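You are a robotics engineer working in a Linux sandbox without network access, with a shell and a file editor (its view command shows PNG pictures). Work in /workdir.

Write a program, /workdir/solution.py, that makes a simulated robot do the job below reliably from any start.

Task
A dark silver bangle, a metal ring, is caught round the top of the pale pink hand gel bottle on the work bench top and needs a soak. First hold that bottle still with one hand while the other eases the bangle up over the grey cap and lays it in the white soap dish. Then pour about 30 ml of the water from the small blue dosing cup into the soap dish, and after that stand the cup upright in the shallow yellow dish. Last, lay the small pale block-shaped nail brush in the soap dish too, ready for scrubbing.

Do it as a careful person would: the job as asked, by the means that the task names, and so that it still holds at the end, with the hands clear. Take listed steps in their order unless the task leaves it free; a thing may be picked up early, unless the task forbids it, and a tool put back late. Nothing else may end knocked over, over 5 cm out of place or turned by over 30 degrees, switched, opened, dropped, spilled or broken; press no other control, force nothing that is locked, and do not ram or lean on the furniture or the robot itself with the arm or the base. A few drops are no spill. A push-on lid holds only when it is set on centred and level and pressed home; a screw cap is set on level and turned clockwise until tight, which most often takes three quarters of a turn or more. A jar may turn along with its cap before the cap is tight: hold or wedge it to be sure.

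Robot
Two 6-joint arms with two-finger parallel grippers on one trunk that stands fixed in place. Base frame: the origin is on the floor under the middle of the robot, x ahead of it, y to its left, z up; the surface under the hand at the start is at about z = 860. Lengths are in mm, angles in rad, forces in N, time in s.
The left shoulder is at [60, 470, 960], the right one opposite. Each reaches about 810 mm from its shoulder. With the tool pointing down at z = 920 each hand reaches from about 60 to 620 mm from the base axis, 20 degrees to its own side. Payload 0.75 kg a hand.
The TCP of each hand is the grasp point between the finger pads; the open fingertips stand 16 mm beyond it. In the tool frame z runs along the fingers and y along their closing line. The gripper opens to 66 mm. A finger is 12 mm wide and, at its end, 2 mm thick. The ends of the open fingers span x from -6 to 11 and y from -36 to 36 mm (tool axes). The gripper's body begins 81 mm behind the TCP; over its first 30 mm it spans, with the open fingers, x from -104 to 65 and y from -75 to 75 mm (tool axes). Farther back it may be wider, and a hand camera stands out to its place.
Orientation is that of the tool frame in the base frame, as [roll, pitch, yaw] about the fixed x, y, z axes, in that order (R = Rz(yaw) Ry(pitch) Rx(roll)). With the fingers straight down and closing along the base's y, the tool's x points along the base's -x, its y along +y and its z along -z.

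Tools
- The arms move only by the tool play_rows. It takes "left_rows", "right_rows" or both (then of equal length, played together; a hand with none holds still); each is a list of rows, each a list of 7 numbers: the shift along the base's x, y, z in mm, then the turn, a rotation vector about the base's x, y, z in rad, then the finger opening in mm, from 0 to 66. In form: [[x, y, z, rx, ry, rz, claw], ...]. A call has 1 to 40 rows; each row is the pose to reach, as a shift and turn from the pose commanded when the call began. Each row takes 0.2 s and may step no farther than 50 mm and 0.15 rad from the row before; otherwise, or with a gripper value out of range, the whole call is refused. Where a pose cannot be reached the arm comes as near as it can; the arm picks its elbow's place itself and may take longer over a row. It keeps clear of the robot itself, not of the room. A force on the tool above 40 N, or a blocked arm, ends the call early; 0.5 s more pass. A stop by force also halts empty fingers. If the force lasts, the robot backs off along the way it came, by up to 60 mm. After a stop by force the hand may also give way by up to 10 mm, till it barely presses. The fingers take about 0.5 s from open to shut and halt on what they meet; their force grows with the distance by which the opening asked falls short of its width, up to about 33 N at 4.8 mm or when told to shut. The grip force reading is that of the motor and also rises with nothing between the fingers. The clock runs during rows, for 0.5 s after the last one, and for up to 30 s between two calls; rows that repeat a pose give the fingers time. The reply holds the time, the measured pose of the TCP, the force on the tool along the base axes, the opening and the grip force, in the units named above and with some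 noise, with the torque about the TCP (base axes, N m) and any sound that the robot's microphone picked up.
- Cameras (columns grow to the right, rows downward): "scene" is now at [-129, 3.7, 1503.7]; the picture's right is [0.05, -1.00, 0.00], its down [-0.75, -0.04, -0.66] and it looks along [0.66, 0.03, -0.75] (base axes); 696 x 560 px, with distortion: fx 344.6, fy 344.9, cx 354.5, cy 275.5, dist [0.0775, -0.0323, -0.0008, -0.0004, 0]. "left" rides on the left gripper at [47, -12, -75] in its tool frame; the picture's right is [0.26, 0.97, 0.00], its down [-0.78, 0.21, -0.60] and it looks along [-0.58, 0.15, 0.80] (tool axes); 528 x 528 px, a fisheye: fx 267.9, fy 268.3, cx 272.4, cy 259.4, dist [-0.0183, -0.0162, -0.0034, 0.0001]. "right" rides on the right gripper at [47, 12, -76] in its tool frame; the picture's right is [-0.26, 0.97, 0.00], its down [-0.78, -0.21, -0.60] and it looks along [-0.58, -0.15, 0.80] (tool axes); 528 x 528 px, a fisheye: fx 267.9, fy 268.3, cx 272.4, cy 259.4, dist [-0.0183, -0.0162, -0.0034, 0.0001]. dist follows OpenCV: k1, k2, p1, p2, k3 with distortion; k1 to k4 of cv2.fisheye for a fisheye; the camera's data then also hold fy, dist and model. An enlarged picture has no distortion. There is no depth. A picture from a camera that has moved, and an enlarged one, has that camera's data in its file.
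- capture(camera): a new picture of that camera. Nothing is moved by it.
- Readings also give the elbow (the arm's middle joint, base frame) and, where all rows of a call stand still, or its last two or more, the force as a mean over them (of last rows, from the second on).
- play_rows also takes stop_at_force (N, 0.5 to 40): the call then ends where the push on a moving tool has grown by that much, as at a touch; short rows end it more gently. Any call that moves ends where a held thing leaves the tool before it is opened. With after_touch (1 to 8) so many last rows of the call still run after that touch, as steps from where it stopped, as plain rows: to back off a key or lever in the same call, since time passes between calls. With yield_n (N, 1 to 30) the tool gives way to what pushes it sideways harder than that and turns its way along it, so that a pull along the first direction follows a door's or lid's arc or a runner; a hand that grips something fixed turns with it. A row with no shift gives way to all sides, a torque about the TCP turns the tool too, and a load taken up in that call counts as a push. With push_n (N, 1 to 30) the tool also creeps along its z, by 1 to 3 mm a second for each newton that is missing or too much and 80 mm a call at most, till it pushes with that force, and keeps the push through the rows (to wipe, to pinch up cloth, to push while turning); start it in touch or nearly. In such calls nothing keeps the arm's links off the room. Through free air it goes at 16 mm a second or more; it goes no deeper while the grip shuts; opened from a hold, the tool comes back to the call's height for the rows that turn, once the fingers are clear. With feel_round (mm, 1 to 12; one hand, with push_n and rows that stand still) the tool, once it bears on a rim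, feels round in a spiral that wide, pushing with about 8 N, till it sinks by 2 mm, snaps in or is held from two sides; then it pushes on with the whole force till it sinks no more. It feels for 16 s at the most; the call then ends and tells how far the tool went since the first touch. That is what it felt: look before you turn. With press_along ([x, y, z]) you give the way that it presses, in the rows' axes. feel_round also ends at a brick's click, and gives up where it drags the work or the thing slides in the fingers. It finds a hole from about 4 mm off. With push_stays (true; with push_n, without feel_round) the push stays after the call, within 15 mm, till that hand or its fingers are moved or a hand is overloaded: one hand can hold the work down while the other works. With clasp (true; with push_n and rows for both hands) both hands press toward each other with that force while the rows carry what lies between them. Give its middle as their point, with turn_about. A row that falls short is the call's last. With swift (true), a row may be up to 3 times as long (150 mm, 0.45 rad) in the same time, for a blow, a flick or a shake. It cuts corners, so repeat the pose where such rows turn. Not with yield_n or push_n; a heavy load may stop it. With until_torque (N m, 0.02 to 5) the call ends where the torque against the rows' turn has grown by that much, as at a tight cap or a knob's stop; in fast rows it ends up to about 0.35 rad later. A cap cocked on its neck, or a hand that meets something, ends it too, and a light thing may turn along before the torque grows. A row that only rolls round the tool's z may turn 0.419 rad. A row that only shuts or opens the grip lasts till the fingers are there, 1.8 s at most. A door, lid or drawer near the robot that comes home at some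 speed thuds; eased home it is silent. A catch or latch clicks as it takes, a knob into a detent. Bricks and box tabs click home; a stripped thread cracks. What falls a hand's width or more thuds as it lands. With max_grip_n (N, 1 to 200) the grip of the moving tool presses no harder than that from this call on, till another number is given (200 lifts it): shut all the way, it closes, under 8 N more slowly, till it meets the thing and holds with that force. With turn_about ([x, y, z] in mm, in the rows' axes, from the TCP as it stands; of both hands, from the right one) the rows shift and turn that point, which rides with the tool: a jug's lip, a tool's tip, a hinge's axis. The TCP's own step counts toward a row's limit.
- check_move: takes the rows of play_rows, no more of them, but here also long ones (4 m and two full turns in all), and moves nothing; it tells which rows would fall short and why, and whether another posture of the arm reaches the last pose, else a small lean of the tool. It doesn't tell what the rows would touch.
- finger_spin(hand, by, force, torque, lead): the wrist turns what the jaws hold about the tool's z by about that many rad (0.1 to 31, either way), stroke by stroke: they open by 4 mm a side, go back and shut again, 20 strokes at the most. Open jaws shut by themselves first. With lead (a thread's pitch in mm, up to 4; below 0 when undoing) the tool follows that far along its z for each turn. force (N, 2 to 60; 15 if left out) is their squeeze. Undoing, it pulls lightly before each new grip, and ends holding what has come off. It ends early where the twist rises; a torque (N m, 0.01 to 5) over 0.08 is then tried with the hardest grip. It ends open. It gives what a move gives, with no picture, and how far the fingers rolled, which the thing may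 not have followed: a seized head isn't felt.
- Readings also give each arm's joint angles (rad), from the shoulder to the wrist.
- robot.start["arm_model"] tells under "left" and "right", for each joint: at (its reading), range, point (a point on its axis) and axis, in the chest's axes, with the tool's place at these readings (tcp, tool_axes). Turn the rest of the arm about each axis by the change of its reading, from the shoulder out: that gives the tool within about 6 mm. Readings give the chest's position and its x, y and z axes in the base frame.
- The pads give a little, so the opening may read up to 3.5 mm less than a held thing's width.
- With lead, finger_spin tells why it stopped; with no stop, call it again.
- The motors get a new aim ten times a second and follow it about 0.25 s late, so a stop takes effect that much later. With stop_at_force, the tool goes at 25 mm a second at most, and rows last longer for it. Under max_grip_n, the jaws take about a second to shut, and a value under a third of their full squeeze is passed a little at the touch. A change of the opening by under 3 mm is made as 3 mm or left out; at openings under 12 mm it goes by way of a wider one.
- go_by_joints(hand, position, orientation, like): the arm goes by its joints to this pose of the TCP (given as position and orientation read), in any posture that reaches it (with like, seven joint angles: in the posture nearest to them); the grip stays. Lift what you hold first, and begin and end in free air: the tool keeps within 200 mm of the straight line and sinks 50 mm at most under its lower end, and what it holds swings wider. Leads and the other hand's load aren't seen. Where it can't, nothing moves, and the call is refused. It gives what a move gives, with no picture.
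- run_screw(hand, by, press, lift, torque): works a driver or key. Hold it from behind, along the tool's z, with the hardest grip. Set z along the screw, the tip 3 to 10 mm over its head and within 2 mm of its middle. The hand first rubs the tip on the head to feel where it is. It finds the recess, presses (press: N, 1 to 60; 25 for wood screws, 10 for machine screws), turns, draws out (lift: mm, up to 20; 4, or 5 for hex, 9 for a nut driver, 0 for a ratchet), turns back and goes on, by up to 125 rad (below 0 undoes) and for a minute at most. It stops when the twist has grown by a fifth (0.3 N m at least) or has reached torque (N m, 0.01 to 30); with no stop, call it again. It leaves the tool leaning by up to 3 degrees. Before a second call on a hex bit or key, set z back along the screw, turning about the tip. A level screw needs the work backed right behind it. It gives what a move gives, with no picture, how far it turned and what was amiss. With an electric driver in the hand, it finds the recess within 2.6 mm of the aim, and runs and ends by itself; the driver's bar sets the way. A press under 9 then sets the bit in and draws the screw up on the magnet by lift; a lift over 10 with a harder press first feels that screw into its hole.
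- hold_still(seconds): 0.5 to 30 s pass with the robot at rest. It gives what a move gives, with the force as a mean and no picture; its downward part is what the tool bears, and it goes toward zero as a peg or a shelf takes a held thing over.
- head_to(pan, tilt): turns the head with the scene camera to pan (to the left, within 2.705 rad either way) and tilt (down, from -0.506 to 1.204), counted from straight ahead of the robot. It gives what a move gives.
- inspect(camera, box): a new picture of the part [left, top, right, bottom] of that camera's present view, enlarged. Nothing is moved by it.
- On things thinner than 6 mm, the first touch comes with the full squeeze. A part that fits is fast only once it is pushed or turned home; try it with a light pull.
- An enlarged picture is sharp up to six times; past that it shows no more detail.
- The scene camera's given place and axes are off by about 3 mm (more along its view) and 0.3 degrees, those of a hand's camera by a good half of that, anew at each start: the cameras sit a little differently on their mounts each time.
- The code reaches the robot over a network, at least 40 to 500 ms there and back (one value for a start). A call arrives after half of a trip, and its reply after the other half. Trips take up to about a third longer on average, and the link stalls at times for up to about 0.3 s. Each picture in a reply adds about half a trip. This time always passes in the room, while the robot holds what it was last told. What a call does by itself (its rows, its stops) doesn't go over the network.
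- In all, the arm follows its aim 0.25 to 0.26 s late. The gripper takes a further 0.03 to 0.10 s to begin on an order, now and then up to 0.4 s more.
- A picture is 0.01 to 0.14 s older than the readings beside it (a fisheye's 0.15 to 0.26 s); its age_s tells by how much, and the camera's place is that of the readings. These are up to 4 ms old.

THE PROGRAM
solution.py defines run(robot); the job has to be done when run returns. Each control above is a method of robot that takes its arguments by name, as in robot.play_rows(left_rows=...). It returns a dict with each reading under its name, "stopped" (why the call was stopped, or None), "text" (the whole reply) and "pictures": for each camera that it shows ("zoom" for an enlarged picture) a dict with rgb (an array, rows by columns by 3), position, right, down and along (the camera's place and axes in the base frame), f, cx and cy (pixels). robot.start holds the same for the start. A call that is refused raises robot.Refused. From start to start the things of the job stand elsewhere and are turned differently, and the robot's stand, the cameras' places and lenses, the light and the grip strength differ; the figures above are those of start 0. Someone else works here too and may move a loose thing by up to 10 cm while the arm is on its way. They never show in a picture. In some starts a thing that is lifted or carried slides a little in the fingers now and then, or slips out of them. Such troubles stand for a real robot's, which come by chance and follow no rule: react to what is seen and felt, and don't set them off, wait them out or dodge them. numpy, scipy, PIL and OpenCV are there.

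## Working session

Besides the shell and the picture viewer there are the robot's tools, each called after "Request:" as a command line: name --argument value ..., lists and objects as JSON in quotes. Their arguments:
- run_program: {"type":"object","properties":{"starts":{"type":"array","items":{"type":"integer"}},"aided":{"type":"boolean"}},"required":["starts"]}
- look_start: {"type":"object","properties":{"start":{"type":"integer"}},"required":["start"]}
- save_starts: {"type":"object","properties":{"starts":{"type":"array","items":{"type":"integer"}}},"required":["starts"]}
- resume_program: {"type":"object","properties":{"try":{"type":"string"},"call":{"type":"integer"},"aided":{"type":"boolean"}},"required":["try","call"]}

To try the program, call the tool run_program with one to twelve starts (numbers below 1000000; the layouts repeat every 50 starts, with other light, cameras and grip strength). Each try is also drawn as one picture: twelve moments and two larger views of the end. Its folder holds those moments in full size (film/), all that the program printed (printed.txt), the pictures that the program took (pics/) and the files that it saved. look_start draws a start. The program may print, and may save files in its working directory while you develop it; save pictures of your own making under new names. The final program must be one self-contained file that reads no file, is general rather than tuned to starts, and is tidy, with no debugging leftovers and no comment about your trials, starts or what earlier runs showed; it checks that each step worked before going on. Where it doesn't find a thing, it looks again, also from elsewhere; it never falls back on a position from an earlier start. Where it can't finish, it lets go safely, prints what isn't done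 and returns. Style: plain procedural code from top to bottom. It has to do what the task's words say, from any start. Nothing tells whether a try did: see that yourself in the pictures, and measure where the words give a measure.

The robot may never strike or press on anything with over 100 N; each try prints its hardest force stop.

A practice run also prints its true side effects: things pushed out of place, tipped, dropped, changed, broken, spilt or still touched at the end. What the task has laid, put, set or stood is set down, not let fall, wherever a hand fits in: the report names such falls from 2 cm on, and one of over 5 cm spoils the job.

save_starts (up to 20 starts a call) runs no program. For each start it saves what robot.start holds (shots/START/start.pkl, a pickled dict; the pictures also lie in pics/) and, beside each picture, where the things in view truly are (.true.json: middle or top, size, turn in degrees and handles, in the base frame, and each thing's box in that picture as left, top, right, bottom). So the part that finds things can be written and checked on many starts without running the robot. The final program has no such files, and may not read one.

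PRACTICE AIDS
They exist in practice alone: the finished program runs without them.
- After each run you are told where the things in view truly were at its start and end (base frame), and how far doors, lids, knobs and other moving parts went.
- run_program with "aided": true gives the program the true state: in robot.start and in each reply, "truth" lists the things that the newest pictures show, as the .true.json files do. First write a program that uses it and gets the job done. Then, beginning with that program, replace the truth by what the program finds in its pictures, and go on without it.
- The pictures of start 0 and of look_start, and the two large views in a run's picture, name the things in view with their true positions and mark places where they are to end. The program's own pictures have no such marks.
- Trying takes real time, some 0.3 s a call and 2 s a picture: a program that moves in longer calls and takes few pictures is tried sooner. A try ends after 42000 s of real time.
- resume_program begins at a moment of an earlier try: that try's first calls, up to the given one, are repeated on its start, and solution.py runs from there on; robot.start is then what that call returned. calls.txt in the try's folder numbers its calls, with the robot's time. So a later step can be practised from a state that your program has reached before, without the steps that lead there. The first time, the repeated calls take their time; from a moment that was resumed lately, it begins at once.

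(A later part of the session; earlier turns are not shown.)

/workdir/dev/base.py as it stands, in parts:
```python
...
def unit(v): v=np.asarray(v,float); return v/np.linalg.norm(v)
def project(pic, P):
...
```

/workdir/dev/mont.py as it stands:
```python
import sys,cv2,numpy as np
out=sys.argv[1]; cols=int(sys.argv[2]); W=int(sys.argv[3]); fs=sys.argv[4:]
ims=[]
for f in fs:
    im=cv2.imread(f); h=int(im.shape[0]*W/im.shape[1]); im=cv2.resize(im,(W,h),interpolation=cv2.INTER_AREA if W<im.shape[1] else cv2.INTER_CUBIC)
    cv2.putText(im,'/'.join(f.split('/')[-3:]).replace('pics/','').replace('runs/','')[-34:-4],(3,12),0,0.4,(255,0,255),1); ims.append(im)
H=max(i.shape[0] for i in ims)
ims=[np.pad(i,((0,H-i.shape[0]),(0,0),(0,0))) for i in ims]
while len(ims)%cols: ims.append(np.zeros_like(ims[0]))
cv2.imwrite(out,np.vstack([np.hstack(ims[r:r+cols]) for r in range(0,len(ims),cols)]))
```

Request:
run_program --starts '[0,4]' --aided true

```text
start 0: the program ran to its end; ended at 33 s after 38 calls; force stops 0; side effects: none; picture: runs/006_start0/film.png
truly, at the start (base frame, mm): hand gel bottle middle [440.0, -150.0, 926.0], turned 90.0 degrees; silver bangle middle [440.0, -150.0, 955.0], turned 90.0 degrees; soap dish top [391.0, 39.0, 865.0], turned -10.0 degrees; dosing cup middle [464.0, 169.0, 888.0], turned -3.0 degrees; soap dish middle [391.0, 39.0, 883.0], turned -10.0 degrees; coin dish top [331.0, 188.0, 863.0], turned -151.0 degrees; nail brush middle [325.0, -62.0, 866.0], turned -158.0 degrees; hand gel bottle cap middle [440.0, -150.0, 988.0], turned 90.0 degrees; coin dish middle [331.0, 188.0, 870.0], turned -151.0 degrees; measuring jug middle [600.0, 100.0, 932.0], turned -170.0 degrees; folded glasses middle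 [560.0, 290.0, 881.0], turned -98.0 degrees; rechargeable battery middle [570.0, -120.0, 885.0], turned 90.0 degrees; rechargeable battery middle [570.0, -220.0, 885.0], turned 90.0 degrees; rechargeable battery middle [550.0, -270.0, 885.0], turned 90.0 degrees; gum shield middle [663.0, 206.0, 867.0], turned 110.0 degrees; rechargeable battery middle [570.0, -320.0, 885.0], turned 90.0 degrees
truly, at the end (base frame, mm): hand gel bottle middle [440.0, -150.0, 926.0], turned 90.0 degrees; silver bangle middle [440.0, -150.0, 955.0], turned 90.0 degrees; soap dish top [391.0, 39.0, 865.0], turned -10.0 degrees; dosing cup middle [464.0, 169.0, 888.0], turned -3.0 degrees; soap dish middle [391.0, 39.0, 883.0], turned -10.0 degrees; coin dish top [331.0, 188.0, 863.0], turned -151.0 degrees; nail brush middle [325.0, -62.0, 866.0], turned -158.0 degrees; hand gel bottle cap middle [440.0, -150.0, 988.0], turned 90.0 degrees; coin dish middle [331.0, 188.0, 870.0], turned -151.0 degrees; measuring jug middle [600.0, 100.0, 932.0], turned -170.0 degrees; rechargeable battery middle [550.0, -170.0, 885.0], turned 90.0 degrees; rechargeable battery middle [550.0, -270.0, 885.0], turned 90.0 degrees; rechargeable battery middle [570.0, -220.0, 885.0], turned 90.0 degrees; rechargeable battery middle [570.0, -120.0, 885.0], turned 90.0 degrees; rechargeable battery middle [570.0, -320.0, 885.0], turned 90.0 degrees; folded glasses middle [560.0, 290.0, 881.0], turned -98.0 degrees
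truly, parts that move: alarm test button slides from 0 (shut) to 3 (open) mm: -0 at the start, -0 to -0 on the way, -0 at the end; alarm battery cover turns from 0 (shut) to 165 (open) degrees: 165 at the start, 165 to 165 on the way, 165 at the end

start 4: the program ran to its end; ended at 24 s after 38 calls; force stops 0; side effects: none; picture: runs/006_start4/film.png
truly, at the start (base frame, mm): hand gel bottle middle [440.0, -200.0, 926.0], turned 90.0 degrees; silver bangle middle [440.0, -200.0, 955.0], turned 90.0 degrees; soap dish top [440.0, -30.0, 865.0], turned 90.0 degrees; dosing cup middle [469.0, 185.0, 888.0], turned 66.0 degrees; soap dish middle [440.0, -30.0, 883.0], turned 90.0 degrees; coin dish top [307.0, 199.0, 863.0], turned 36.0 degrees; nail brush middle [309.0, -47.0, 866.0], turned 28.0 degrees; hand gel bottle cap middle [440.0, -200.0, 988.0], turned 90.0 degrees; coin dish middle [307.0, 199.0, 870.0], turned 36.0 degrees; measuring jug middle [600.0, 50.0, 932.0], turned -170.0 degrees; rechargeable battery middle [570.0, -170.0, 885.0], turned 90.0 degrees; folded glasses middle [560.0, 240.0, 881.0], turned -98.0 degrees; rechargeable battery middle [570.0, -270.0, 885.0], turned 90.0 degrees; rechargeable battery middle [550.0, -320.0, 885.0], turned 90.0 degrees
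truly, at the end (base frame, mm): hand gel bottle middle [440.0, -200.0, 926.0], turned 90.0 degrees; silver bangle middle [440.0, -200.0, 955.0], turned 90.0 degrees; soap dish top [440.0, -30.0, 865.0], turned 90.0 degrees; dosing cup middle [469.0, 185.0, 888.0], turned 66.0 degrees; soap dish middle [440.0, -30.0, 883.0], turned 90.0 degrees; coin dish top [307.0, 199.0, 863.0], turned 36.0 degrees; nail brush middle [309.0, -47.0, 866.0], turned 28.0 degrees; hand gel bottle cap middle [440.0, -200.0, 988.0], turned 90.0 degrees; measuring jug middle [600.0, 50.0, 932.0], turned -170.0 degrees; rechargeable battery middle [570.0, -170.0, 885.0], turned 90.0 degrees; rechargeable battery middle [550.0, -220.0, 885.0], turned 90.0 degrees; rechargeable battery middle [550.0, -320.0, 885.0], turned 90.0 degrees; rechargeable battery middle [570.0, -270.0, 885.0], turned 90.0 degrees; rechargeable battery middle [570.0, -370.0, 885.0], turned 90.0 degrees; comb middle [660.0, -150.0, 862.0], turned -92.0 degrees; coin dish middle [307.0, 199.0, 870.0], turned 36.0 degrees
truly, parts that move: alarm test button slides from 0 (shut) to 3 (open) mm: -0 at the start, -0 to -0 on the way, -0 at the end; alarm battery cover turns from 0 (shut) to 165 (open) degrees: 165 at the start, 165 to 165 on the way, 165 at the end
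```

```bash
cd /workdir; P=runs/006_start0/pics; ls $P/*.png | xargs -n1 basename | tr '\n' ' '; ls runs/006_start0; Z=($(ls $P/*zoom.png)); python3 dev/mont.py view/a.png 3 600 ${Z[@]:5:5} ${Z[10]}
```

```text
000_left.png 000_right.png 000_scene.png 003_scene.png 004_zoom.png 005_zoom.png 006_zoom.png 007_zoom.png 008_zoom.png 012_right.png 013_zoom.png 014_left.png 015_zoom.png 016_zoom.png 017_zoom.png 021_left.png 022_zoom.png 026_left.png 027_zoom.png 028_right.png 029_zoom.png 032_left.png 033_zoom.png 035_right.png 036_zoom.png 039_left.png 040_zoom.png 041_right.png 042_zoom.png calls.txt
film
film.png
log.pkl
pics
printed.txt
solution.py
```

View /workdir/view/a.png

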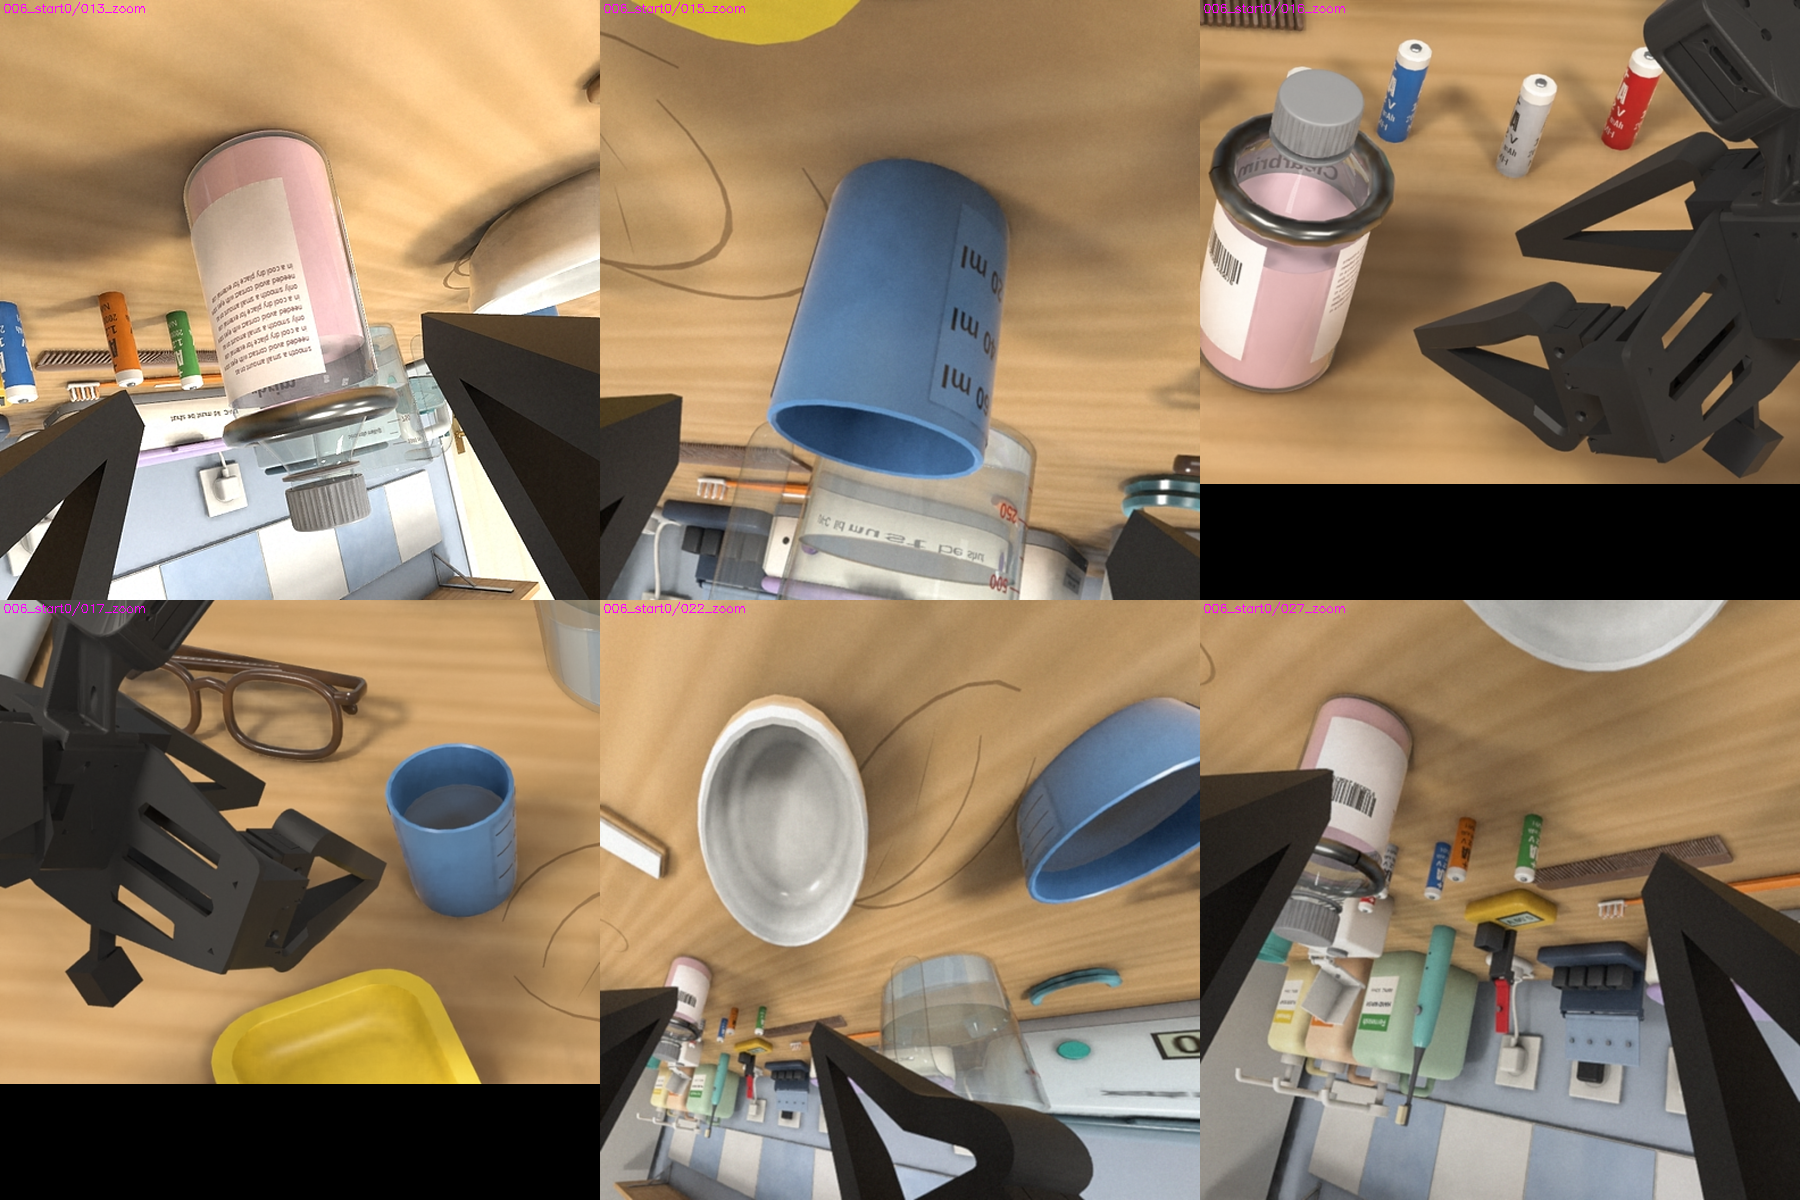

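```bash
cd /workdir; cat > dev/fit0.py <<'E'
import numpy as np, cv2, pickle
from scipy.optimize import least_squares
from scipy.ndimage import gaussian_filter1d
from base import *
def circle(r,z,n=60,c=(0,0),a0=0,a1=2*np.pi,ry=None):
    a=np.linspace(a0,a1,n,endpoint=False); ry=r if ry is None else ry
    P=np.stack([c[0]+r*np.cos(a),c[1]+ry*np.sin(a),np.full(n,z,float)],1)
    T=np.stack([-r*np.sin(a),ry*np.cos(a),0*a],1); return P,T/np.linalg.norm(T,axis=1)[:,None]
def draw(pic,Ps,scale=1,crop=None,cols=None):
    im=cv2.resize(pic['rgb'][:,:,::-1],None,fx=scale,fy=scale,interpolation=cv2.INTER_CUBIC)
    for i,P in enumerate(Ps):
        col=[(0,0,255),(0,255,0),(255,0,255),(255,255,0),(0,255,255),(255,0,0)][i%6]
        for u,v in project(pic,P):
            if abs(u)<5000 and abs(v)<5000: cv2.circle(im,(int(((u+.5)*scale-.5)*16),int(((v+.5)*scale-.5)*16)),16,col,-1,cv2.LINE_AA,4)
    if crop is not None:
        c=(project(pic,crop[0])[0]*scale).astype(int); h=crop[1]
        im=np.pad(im,((h,h),(h,h),(0,0)))[c[1]:c[1]+2*h,c[0]:c[0]+2*h]
    return im
def profiles(img,uv,nrm,reach,step=0.5):
    s=np.arange(-reach,reach+step/2,step)
    xy=(uv[:,None]+nrm[:,None]*s[None,:,None]).astype(np.float32)
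    return s,cv2.remap(img,xy[...,0],xy[...,1],cv2.INTER_LINEAR,borderMode=cv2.BORDER_REPLICATE)
def fit(pics,model,x0,sig,reaches=(10,6,4,3,2,2),verbose=False):
    """model(x,i,xref)-> P,T ; unsigned colour edges"""
    x=np.array(x0,float); x0=x.copy(); sig=np.array(sig,float)
    imgs=[cv2.GaussianBlur(p['rgb'].astype(np.float32),(0,0),0.8) for p in pics]
    for reach in reaches:
        C=[]; xr=x.copy()
        for i,p in enumerate(pics):
            P,T=model(x,i,xr); uv=project(p,P); t=project(p,P+0.1*T)-uv; t/=np.linalg.norm(t,axis=1)[:,None]+1e-9
            n=np.stack([t[:,1],-t[:,0]],1)
            s,pr=profiles(imgs[i],uv,n,reach+1)
            g=np.linalg.norm(np.gradient(pr,axis=1),axis=2)[:,1:-1]; s=s[1:-1]
            k=np.argmax(g[:,1:-1]*np.exp(-0.5*(s[1:-1]/(1.2*reach))**2),1)+1; r=np.arange(len(k))
            a,b,c=g[r,k-1],g[r,k],g[r,k+1]
            off=s[k]+0.5*np.clip(0.5*(a-c)/np.minimum(a-2*b+c,-1e-6),-.5,.5)
            H,W=imgs[i].shape[:2]
            w=np.clip(b/4,0,1)*(b>=np.maximum(a,c))*(uv[:,0]>2)*(uv[:,0]<W-3)*(uv[:,1]>2)*(uv[:,1]<H-3)
            C.append((uv+n*off[:,None],n,w))
        def res(x,raw=False):
            R=[((project(p,model(x,i,xr)[0])-C[i][0])*C[i][1]).sum(1)*C[i][2] for i,p in enumerate(pics)]
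            if raw: return R
            R=np.concatenate(R); c=reach/5
            return np.r_[np.sign(R)*np.sqrt(c*c*np.log1p((R/c)**2)),(x-x0)/sig*0.5]
        x=least_squares(res,x,x_scale=sig,max_nfev=15).x
    if verbose: print([round(float(np.median(np.abs(r))),2) for r in res(x,True)])
    return x
def load(d):
    T,log=pickle.load(open(f'/workdir/runs/{d}/log.pkl','rb')); return T,log
def pz(r): return list(r['pictures'].values())[0]
E
cat > dev/m1.py <<'E'
from fit0 import *
ims=[]
for d in ('006_start0','006_start4'):
    T,log=load(d); L={l[0]:l for l in log}
    p=pz(L['dosing cup'][1]); c=np.array(T['dosing cup']['centre'])
    az=np.arctan2(*(p['position']-c)[1::-1])
    def model(x,i,xr):
        cs=[circle(x[2],915,80,x[:2]),circle(x[3],915,80,x[:2]),circle(x[4],860,30,x[:2],az-1.2,az+1.2)]
        return np.vstack([a for a,b in cs]),np.vstack([b for a,b in cs])
    # coarse offset
    x=fit([p],lambda x,i,xr:model(np.r_[x,26,24.2,22.5],i,xr),c[:2],[5,5],(14,10,6,4))
    x=fit([p],model,[*x,26,24.2,22.5],[5,5,1,1,1],(3,2,2),True); print(x,c)
    ims.append(draw(p,[model(x,0,x)[0]],2,(np.r_[x[:2],888],300)))
    p=pz(L['hand gel bottle'][1]); c=np.array(T['hand gel bottle']['centre'])
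    az=np.arctan2(*(p['position']-c)[1::-1]); o=x[:2]-T['dosing cup']['centre'][:2]+c[:2]
    ims.append(draw(p,[circle(15.5,996,40,o)[0],circle(32.5,955,60,o)[0],circle(29,860,60,o)[0]],1.3,(np.r_[o,928],300)))
cv2.imwrite('../view/a.png',np.vstack([np.hstack(ims[:2]),np.hstack(ims[2:])]))
E
cd dev; python3 m1.py
```

```text
[0.12]
[464.92548614 166.56859823  25.67890188  23.67437388  22.34655072] [464. 169. 888.]
[0.08]
[471.27818184 184.36264154  25.74825983  23.80133091  22.31872564] [469. 185. 888.]
```

View /workdir/view/a.png

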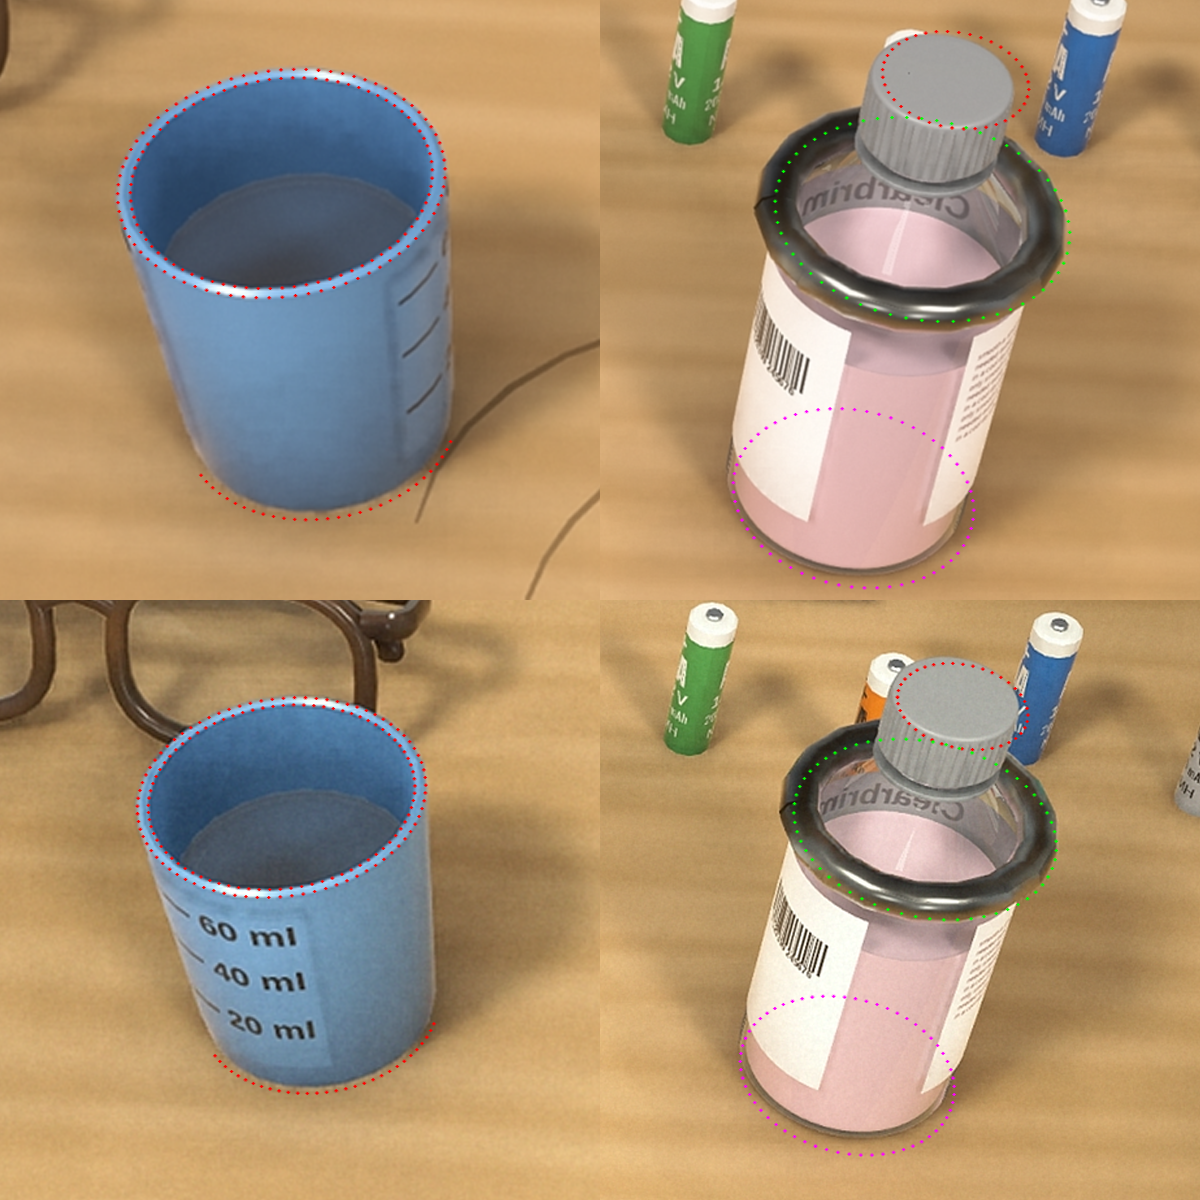

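```bash
cd /workdir; cat >> dev/fit0.py <<'E'
def torus(R,t,z,C,n=70):
    a=np.linspace(0,2*np.pi,n,endpoint=False); e=np.stack([np.cos(a),np.sin(a),0*a],1); T=np.stack([-np.sin(a),np.cos(a),0*a],1)
    M=R*e+[0,0,z]; v=C-M; v-=T*(v*T).sum(1)[:,None]; d=np.linalg.norm(v,axis=1)[:,None]; v/=d
    w=np.cross(T,v); s=t/d
    return np.vstack([M+t*(v*s+w*np.sqrt(1-s*s)),M+t*(v*s-w*np.sqrt(1-s*s))]),np.vstack([T,T])
def sides(r0,z0,r1,z1,C,n=15):
    L=np.hypot(r1-r0,z1-z0); nr,nz=(z1-z0)/L,-(r1-r0)/L
    d=np.hypot(C[0],C[1]); ac=np.arctan2(C[1],C[0]); k=np.arccos(np.clip((nr*r0+nz*(z0-C[2]))/(nr*d),-1,1))
    s=np.linspace(0,1,n); P=[];T=[]
    for a in(ac+k,ac-k):
        A=np.array([r0*np.cos(a),r0*np.sin(a),z0]);B=np.array([r1*np.cos(a),r1*np.sin(a),z1])
        P.append(A+s[:,None]*(B-A)); T.append(np.tile(unit(B-A),(n,1)))
    return np.vstack(P),np.vstack(T)
def cat(cs): return np.vstack([a for a,b in cs]),np.vstack([b for a,b in cs])
def posed(shape,x,pic):
    R=Rot.from_rotvec([x[3],x[4],x[5] if len(x)>5 else 0]).as_matrix(); C=R.T@(pic['position']-x[:3])
    P,T=shape(C); return P@R.T+x[:3],T@R.T
def rectify(pic,x,w=45,z0=-5,z1=140,k=6):
    R=Rot.from_rotvec([x[3],x[4],0]).as_matrix(); C=R.T@(pic['position']-x[:3]); a=np.arctan2(C[1],C[0]); e=np.array([-np.sin(a),np.cos(a),0])
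    U,Z=np.meshgrid(np.arange(-w,w,1/k),np.arange(z1,z0,-1/k))
    P=(U[...,None]*e+Z[...,None]*[0,0,1]).reshape(-1,3)@R.T+x[:3]
    uv=project(pic,P).reshape(*U.shape,2).astype(np.float32)
    im=cv2.remap(np.ascontiguousarray(pic['rgb'][:,:,::-1]),uv[...,0],uv[...,1],cv2.INTER_CUBIC)
    for z in range(0,int(z1),10):
        cv2.putText(im,str(z),(0,int((z1-z)*k)),0,.4,(255,0,0))
        for u in range(-40,41,5):
            for zz in (z,z+5): cv2.circle(im,(int((u+w)*k),int((z1-zz)*k)),1,(255,0,0) if u%10==0 and zz==z else (0,160,0),-1)
    return im
E
cat > dev/m2.py <<'E'
from fit0 import *
ims=[]
for d in ('006_start0','006_start4'):
    T,log=load(d); L={l[0]:l for l in log}
    p=pz(L['hand gel bottle'][1]); c=np.array(T['hand gel bottle']['centre'])
    def shp(C,R=32.5,t=4.5,z=95,rc=15.5,rb=29):
        az=np.arctan2(C[1],C[0])
        return cat([circle(rc,136,40),torus(R,t,z,C),sides(rb,8,rb,75,C),sides(rc,122,rc,134,C,5)])
    x=fit([p],lambda x,i,xr:posed(shp,np.r_[x,860,0,0],p),c[:2],[5,5],(14,10,6,4))
    m=lambda x,i,xr:posed(lambda C:shp(C,*x[2:]),np.r_[x[:2],860,0,0],p)
    x=fit([p],m,[*x,32.5,4.5,95,15.5,29],[5,5,1,1,2,1,1],(5,4,3,2,2),True); print(x.round(2),c)
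    a=draw(p,[m(x,0,x)[0]],1.7,(np.r_[x[:2],928],435))[:,235:-235]
    p=pz(L['bside'][2]); sh=x[2:]
    best=None
    m=lambda x,i,xr:posed(lambda C:shp(C,*sh),x,p)
    print('nominal',project(p,[np.r_[c[:2],860],np.r_[c[:2],996],np.r_[c[:2],955]]))
    g=cv2.GaussianBlur(p['rgb'].astype(np.float32),(0,0),1.5); g=np.sqrt((cv2.Sobel(g,-1,1,0)**2+cv2.Sobel(g,-1,0,1)**2).sum(2)); g=np.minimum(g,80)
    rng=np.random.default_rng(0); S=[]
    for k in range(4000):
        y=np.r_[c[:2],860,0,0]+rng.normal(size=5)*[8,8,8,.04,.04]; uv=np.clip(project(p,m(y,0,y)[0]),0,527).astype(int); S.append((g[uv[:,1],uv[:,0]].mean(),y))
    S.sort(key=lambda s:-s[0]); R=[]
    for s,y in S[:10]:
        y=fit([p],m,y,[9,9,9,.1,.1],(8,6,4,3,2)); uv=np.clip(project(p,m(y,0,y)[0]),0,527).astype(int); R.append((g[uv[:,1],uv[:,0]].mean(),y))
    y=max(R,key=lambda s:s[0])[1]; print(y.round(3), p['position']-y[:3])
    ims+= [a,rectify(p,y)]
cv2.imwrite('../view/a.png',np.hstack([i[:870] for i in ims]))
E
cd dev; python3 m2.py
```

```text
[0.07]
[ 440.26 -149.55   31.84    4.34   93.46   15.15   29.13] [ 440. -150.  926.]
nominal [[217.27819806 143.4789267 ]
 [286.135702   448.80943366]
 [265.62762063 357.8717359 ]]/workdir/dev/fit0.py:55: RuntimeWarning: invalid value encountered in sqrt
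  return np.vstack([M+t*(v*s+w*np.sqrt(1-s*s)),M+t*(v*s-w*np.sqrt(1-s*s))]),np.vstack([T,T])
/workdir/dev/m2.py:20: RuntimeWarning: invalid value encountered in cast
  y=np.r_[c[:2],860,0,0]+rng.normal(size=5)*[8,8,8,.04,.04]; uv=np.clip(project(p,m(y,0,y)[0]),0,527).astype(int); S.append((g[uv[:,1],uv[:,0]].mean(),y))
Traceback (most recent call last):
  File "/workdir/dev/m2.py", line 20, in <module>
    y=np.r_[c[:2],860,0,0]+rng.normal(size=5)*[8,8,8,.04,.04]; uv=np.clip(project(p,m(y,0,y)[0]),0,527).astype(int); S.append((g[uv[:,1],uv[:,0]].mean(),y))
                                                                                                                               ~^^^^^^^^^^^^^^^^^
IndexError: index -9223372036854775808 is out of bounds for axis 0 with size 528
```

View /workdir/view/a.png

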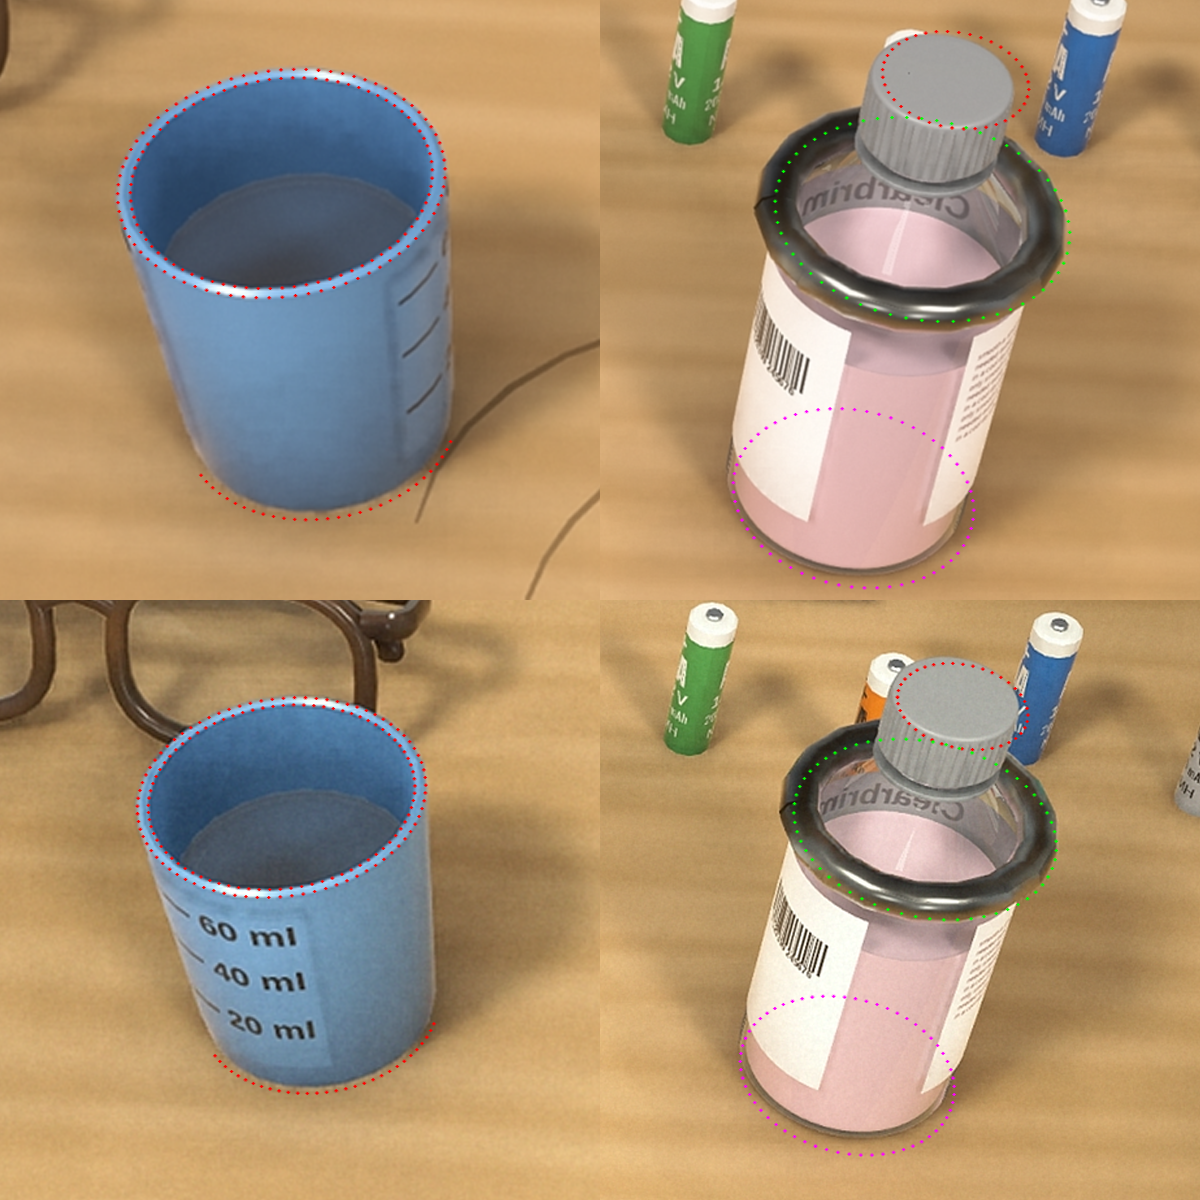

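```bash
cd /workdir/dev; rm ../view/*.png; sed -i 's|s=t/d$|s=np.minimum(t/d,0.99)|' fit0.py; python3 m2.py
```

```text
[0.07]
[ 440.26 -149.55   31.84    4.34   93.46   15.15   29.13] [ 440. -150.  926.]
nominal [[217.27819806 143.4789267 ]
 [286.135702   448.80943366]
 [265.62762063 357.8717359 ]]
[ 4.47518e+02 -1.41824e+02  8.66470e+02  2.20000e-02 -2.80000e-02] [-124.41847189 -130.67640319  102.33000399]
[0.07]
[ 444.68 -199.32   31.72    4.36   92.83   15.34   29.32] [ 440. -200.  926.]
nominal [[218.89653759 145.7445991 ]
 [286.40449072 448.91843728]
 [266.28179576 358.54871958]]
[ 4.44838e+02 -2.02127e+02  8.56487e+02 -3.10000e-02  9.00000e-03] [-122.43798841 -121.37251338  112.31276832]
```

View /workdir/view/a.png

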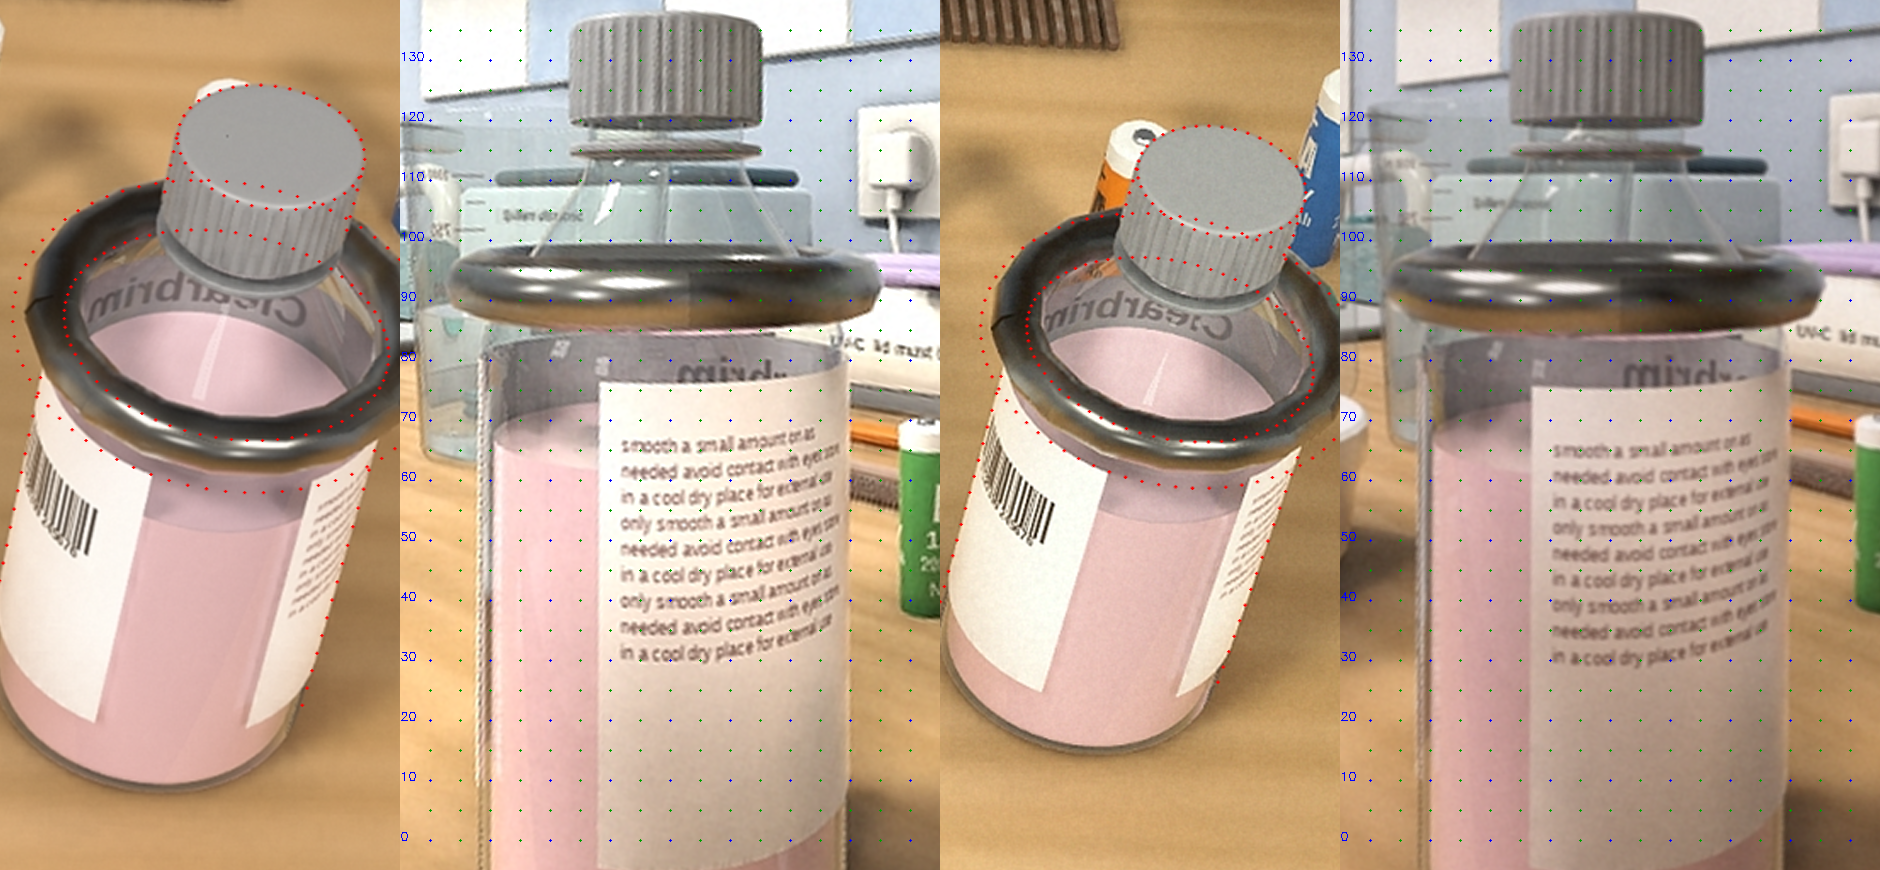

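```bash
cd /workdir/dev; rm -f ../view/*.png; cat >> fit0.py <<'E'
def search(p,m,x0,sig,n=3000,top=8,reaches=(8,6,4,3,2)):
    g=cv2.GaussianBlur(p['rgb'].astype(np.float32),(0,0),1.5); g=np.sqrt((cv2.Sobel(g,-1,1,0)**2+cv2.Sobel(g,-1,0,1)**2).sum(2)); g=np.minimum(g,80)
    def sc(y):
        uv=np.clip(project(p,m(y,0,y)[0]).round(),0,np.array(g.shape[::-1])-1).astype(int); return g[uv[:,1],uv[:,0]].mean()
    rng=np.random.default_rng(0); S=sorted([x0+rng.normal(size=len(x0))*sig for k in range(n)],key=sc)[::-1]
    return max([fit([p],m,y,2*np.array(sig),reaches) for y in S[:top]],key=sc)
E
cat > m3.py <<'E'
from fit0 import *
ims=[]
for d in ('006_start0','006_start4'):
    T,log=load(d); L={l[0]:l for l in log}
    p=pz(L['hand gel bottle'][1]); c=np.array(T['hand gel bottle']['centre'])
    def shp(C,R=30,t=4.5,z=95,rc=15.3,rb=29):
        return cat([circle(rc,136,40),torus(R,t,z,C),sides(rb,8,rb,75,C),sides(rc,122,rc,134,C,5)])
    x=fit([p],lambda x,i,xr:posed(shp,np.r_[x,860,0,0],p),c[:2],[5,5],(14,10,6,4))
    m=lambda x,i,xr:posed(lambda C:shp(C,*x[2:]),np.r_[x[:2],860,0,0],p)
    x=fit([p],m,[*x,30,4.5,95,15.3,29],[5,5,1,1,2,1,1],(5,4,3,2,2),True); print('bottle',x.round(2),c)
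    c=np.array(T['dosing cup']['centre']); p=pz(L['cside'][2])
    def shp(C,r0=22.3,r1=25.3,ro=25.7,ri=23.7): return cat([circle(ro,54.8,70),circle(ri,54.8,70),sides(r0,8,r1,50,C,25)])
    m=lambda x,i,xr:posed(shp,x,p)
    y=search(p,m,np.r_[c[:2],860,0,0],[6,6,6,.04,.04]); 
    m=lambda x,i,xr:posed(lambda C:shp(C,*x[5:]),x[:5],p)
    y=fit([p],m,np.r_[y,22.3,25.3],[5,5,5,.05,.05,1,1],(4,3,2,2),True); print('cup',y.round(3),c,p['position']-y[:3])
    ims+=[rectify(p,y,32,-20,70,8)]
    ims+=[draw(p,[m(y,0,y)[0]],1.5,(y[:3]+[0,0,27],360))[:,140:-140]]
cv2.imwrite('../view/a.png',np.hstack(ims))
E
python3 m3.py
```

```text
[0.15]
bottle [ 440.26 -149.55   29.5     4.52   96.21   15.14   29.13] [ 440. -150.  926.]
[0.09]
cup [4.60496e+02 1.68440e+02 8.55091e+02 1.00000e-02 3.40000e-02 2.20720e+01
 2.54310e+01] [464. 169. 888.] [-131.69554171   87.26000455  103.90918654]
[0.21]
bottle [ 444.71 -199.29   29.71    4.6    95.98   15.37   29.31] [ 440. -200.  926.]
[0.15]
cup [4.71135e+02 1.97911e+02 8.58425e+02 2.00000e-03 4.20000e-02 2.20220e+01
 2.53090e+01] [469. 185. 888.] [-139.13503296   68.28873648  101.17530276]
```

View /workdir/view/a.png

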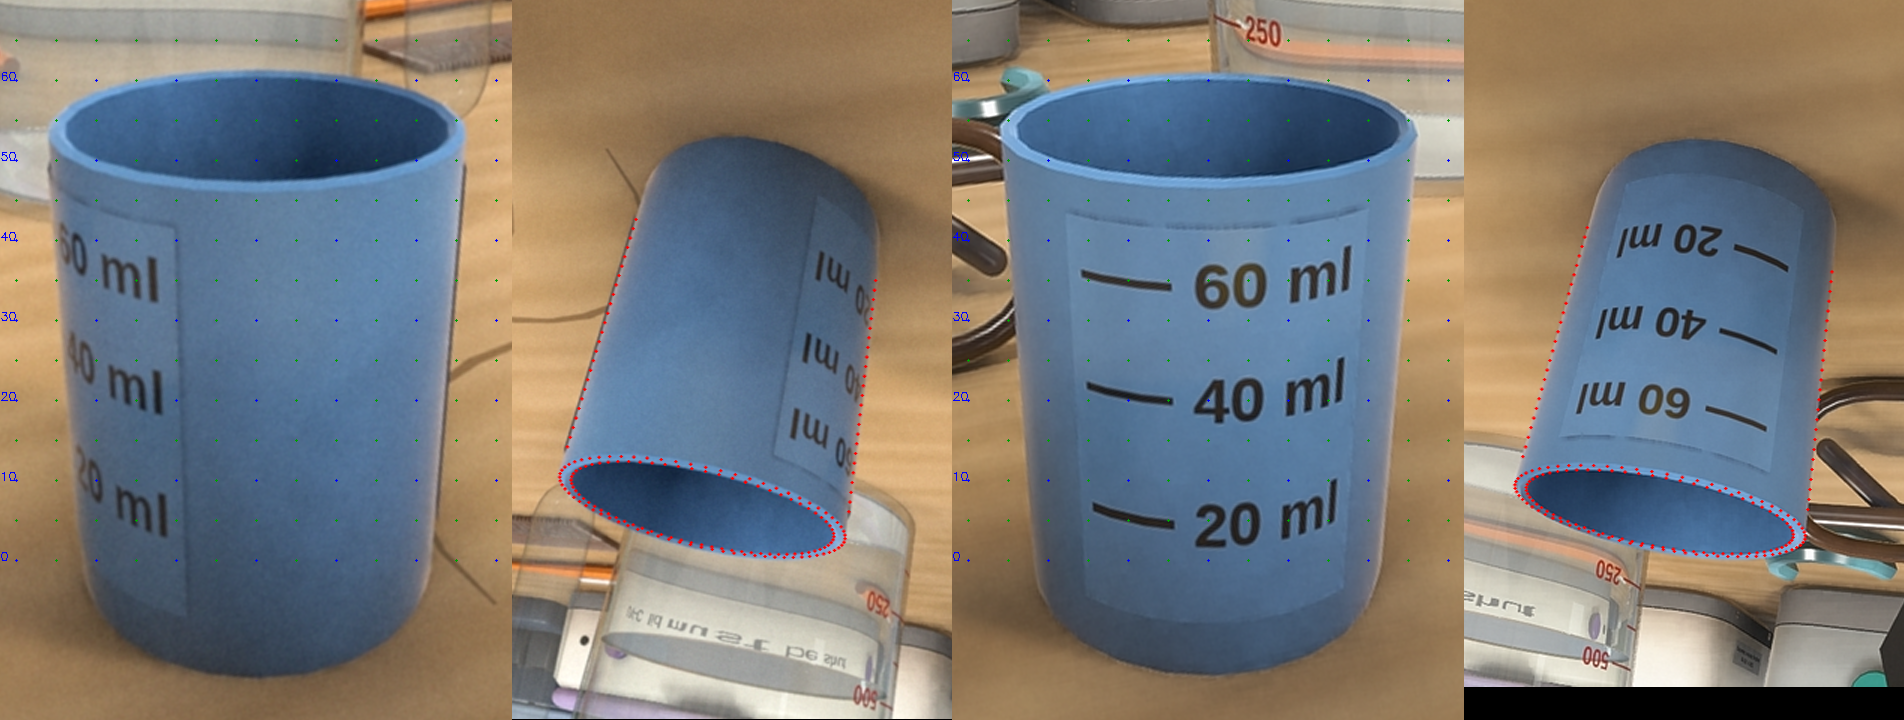

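```bash
cd /workdir/dev; rm -f ../view/*.png; cat >> fit0.py <<'E'
def ortho(pic,c,yaw,z,w=65,h=52,k=4.5):
    U,V=np.meshgrid(np.arange(-w,w,1/k),np.arange(h,-h,-1/k)); R=Rot.from_euler('z',yaw).as_matrix()
    P=np.stack([U,V,0*U],-1).reshape(-1,3)@R.T+[c[0],c[1],z]
    uv=project(pic,P).reshape(*U.shape,2).astype(np.float32)
    im=cv2.remap(np.ascontiguousarray(pic['rgb'][:,:,::-1]),uv[...,0],uv[...,1],cv2.INTER_CUBIC)
    for u in range(-60,61,5):
        for v in range(-60,61,5): cv2.circle(im,(int((u+w)*k),int((h-v)*k)),2 if u==0 or v==0 else 1,(255,0,0) if u%10==0 and v%10==0 else (0,160,0),-1)
    return im
E
cat > m4.py <<'E'
from fit0 import *
rows=[]
for d in ('006_start0','006_start4'):
    T,log=load(d); L={l[0]:l for l in log}; ims=[]
    for n,z in (('soap dish',906),('coin dish',880),('nail brush',873)):
        ims.append(ortho(pz(L[n][1]),T[n]['centre'],np.radians(T[n]['yaw']),z))
    rows.append(np.hstack(ims))
cv2.imwrite('../view/a.png',np.vstack(rows))
E
python3 m4.py
```

```text
(no output)
```

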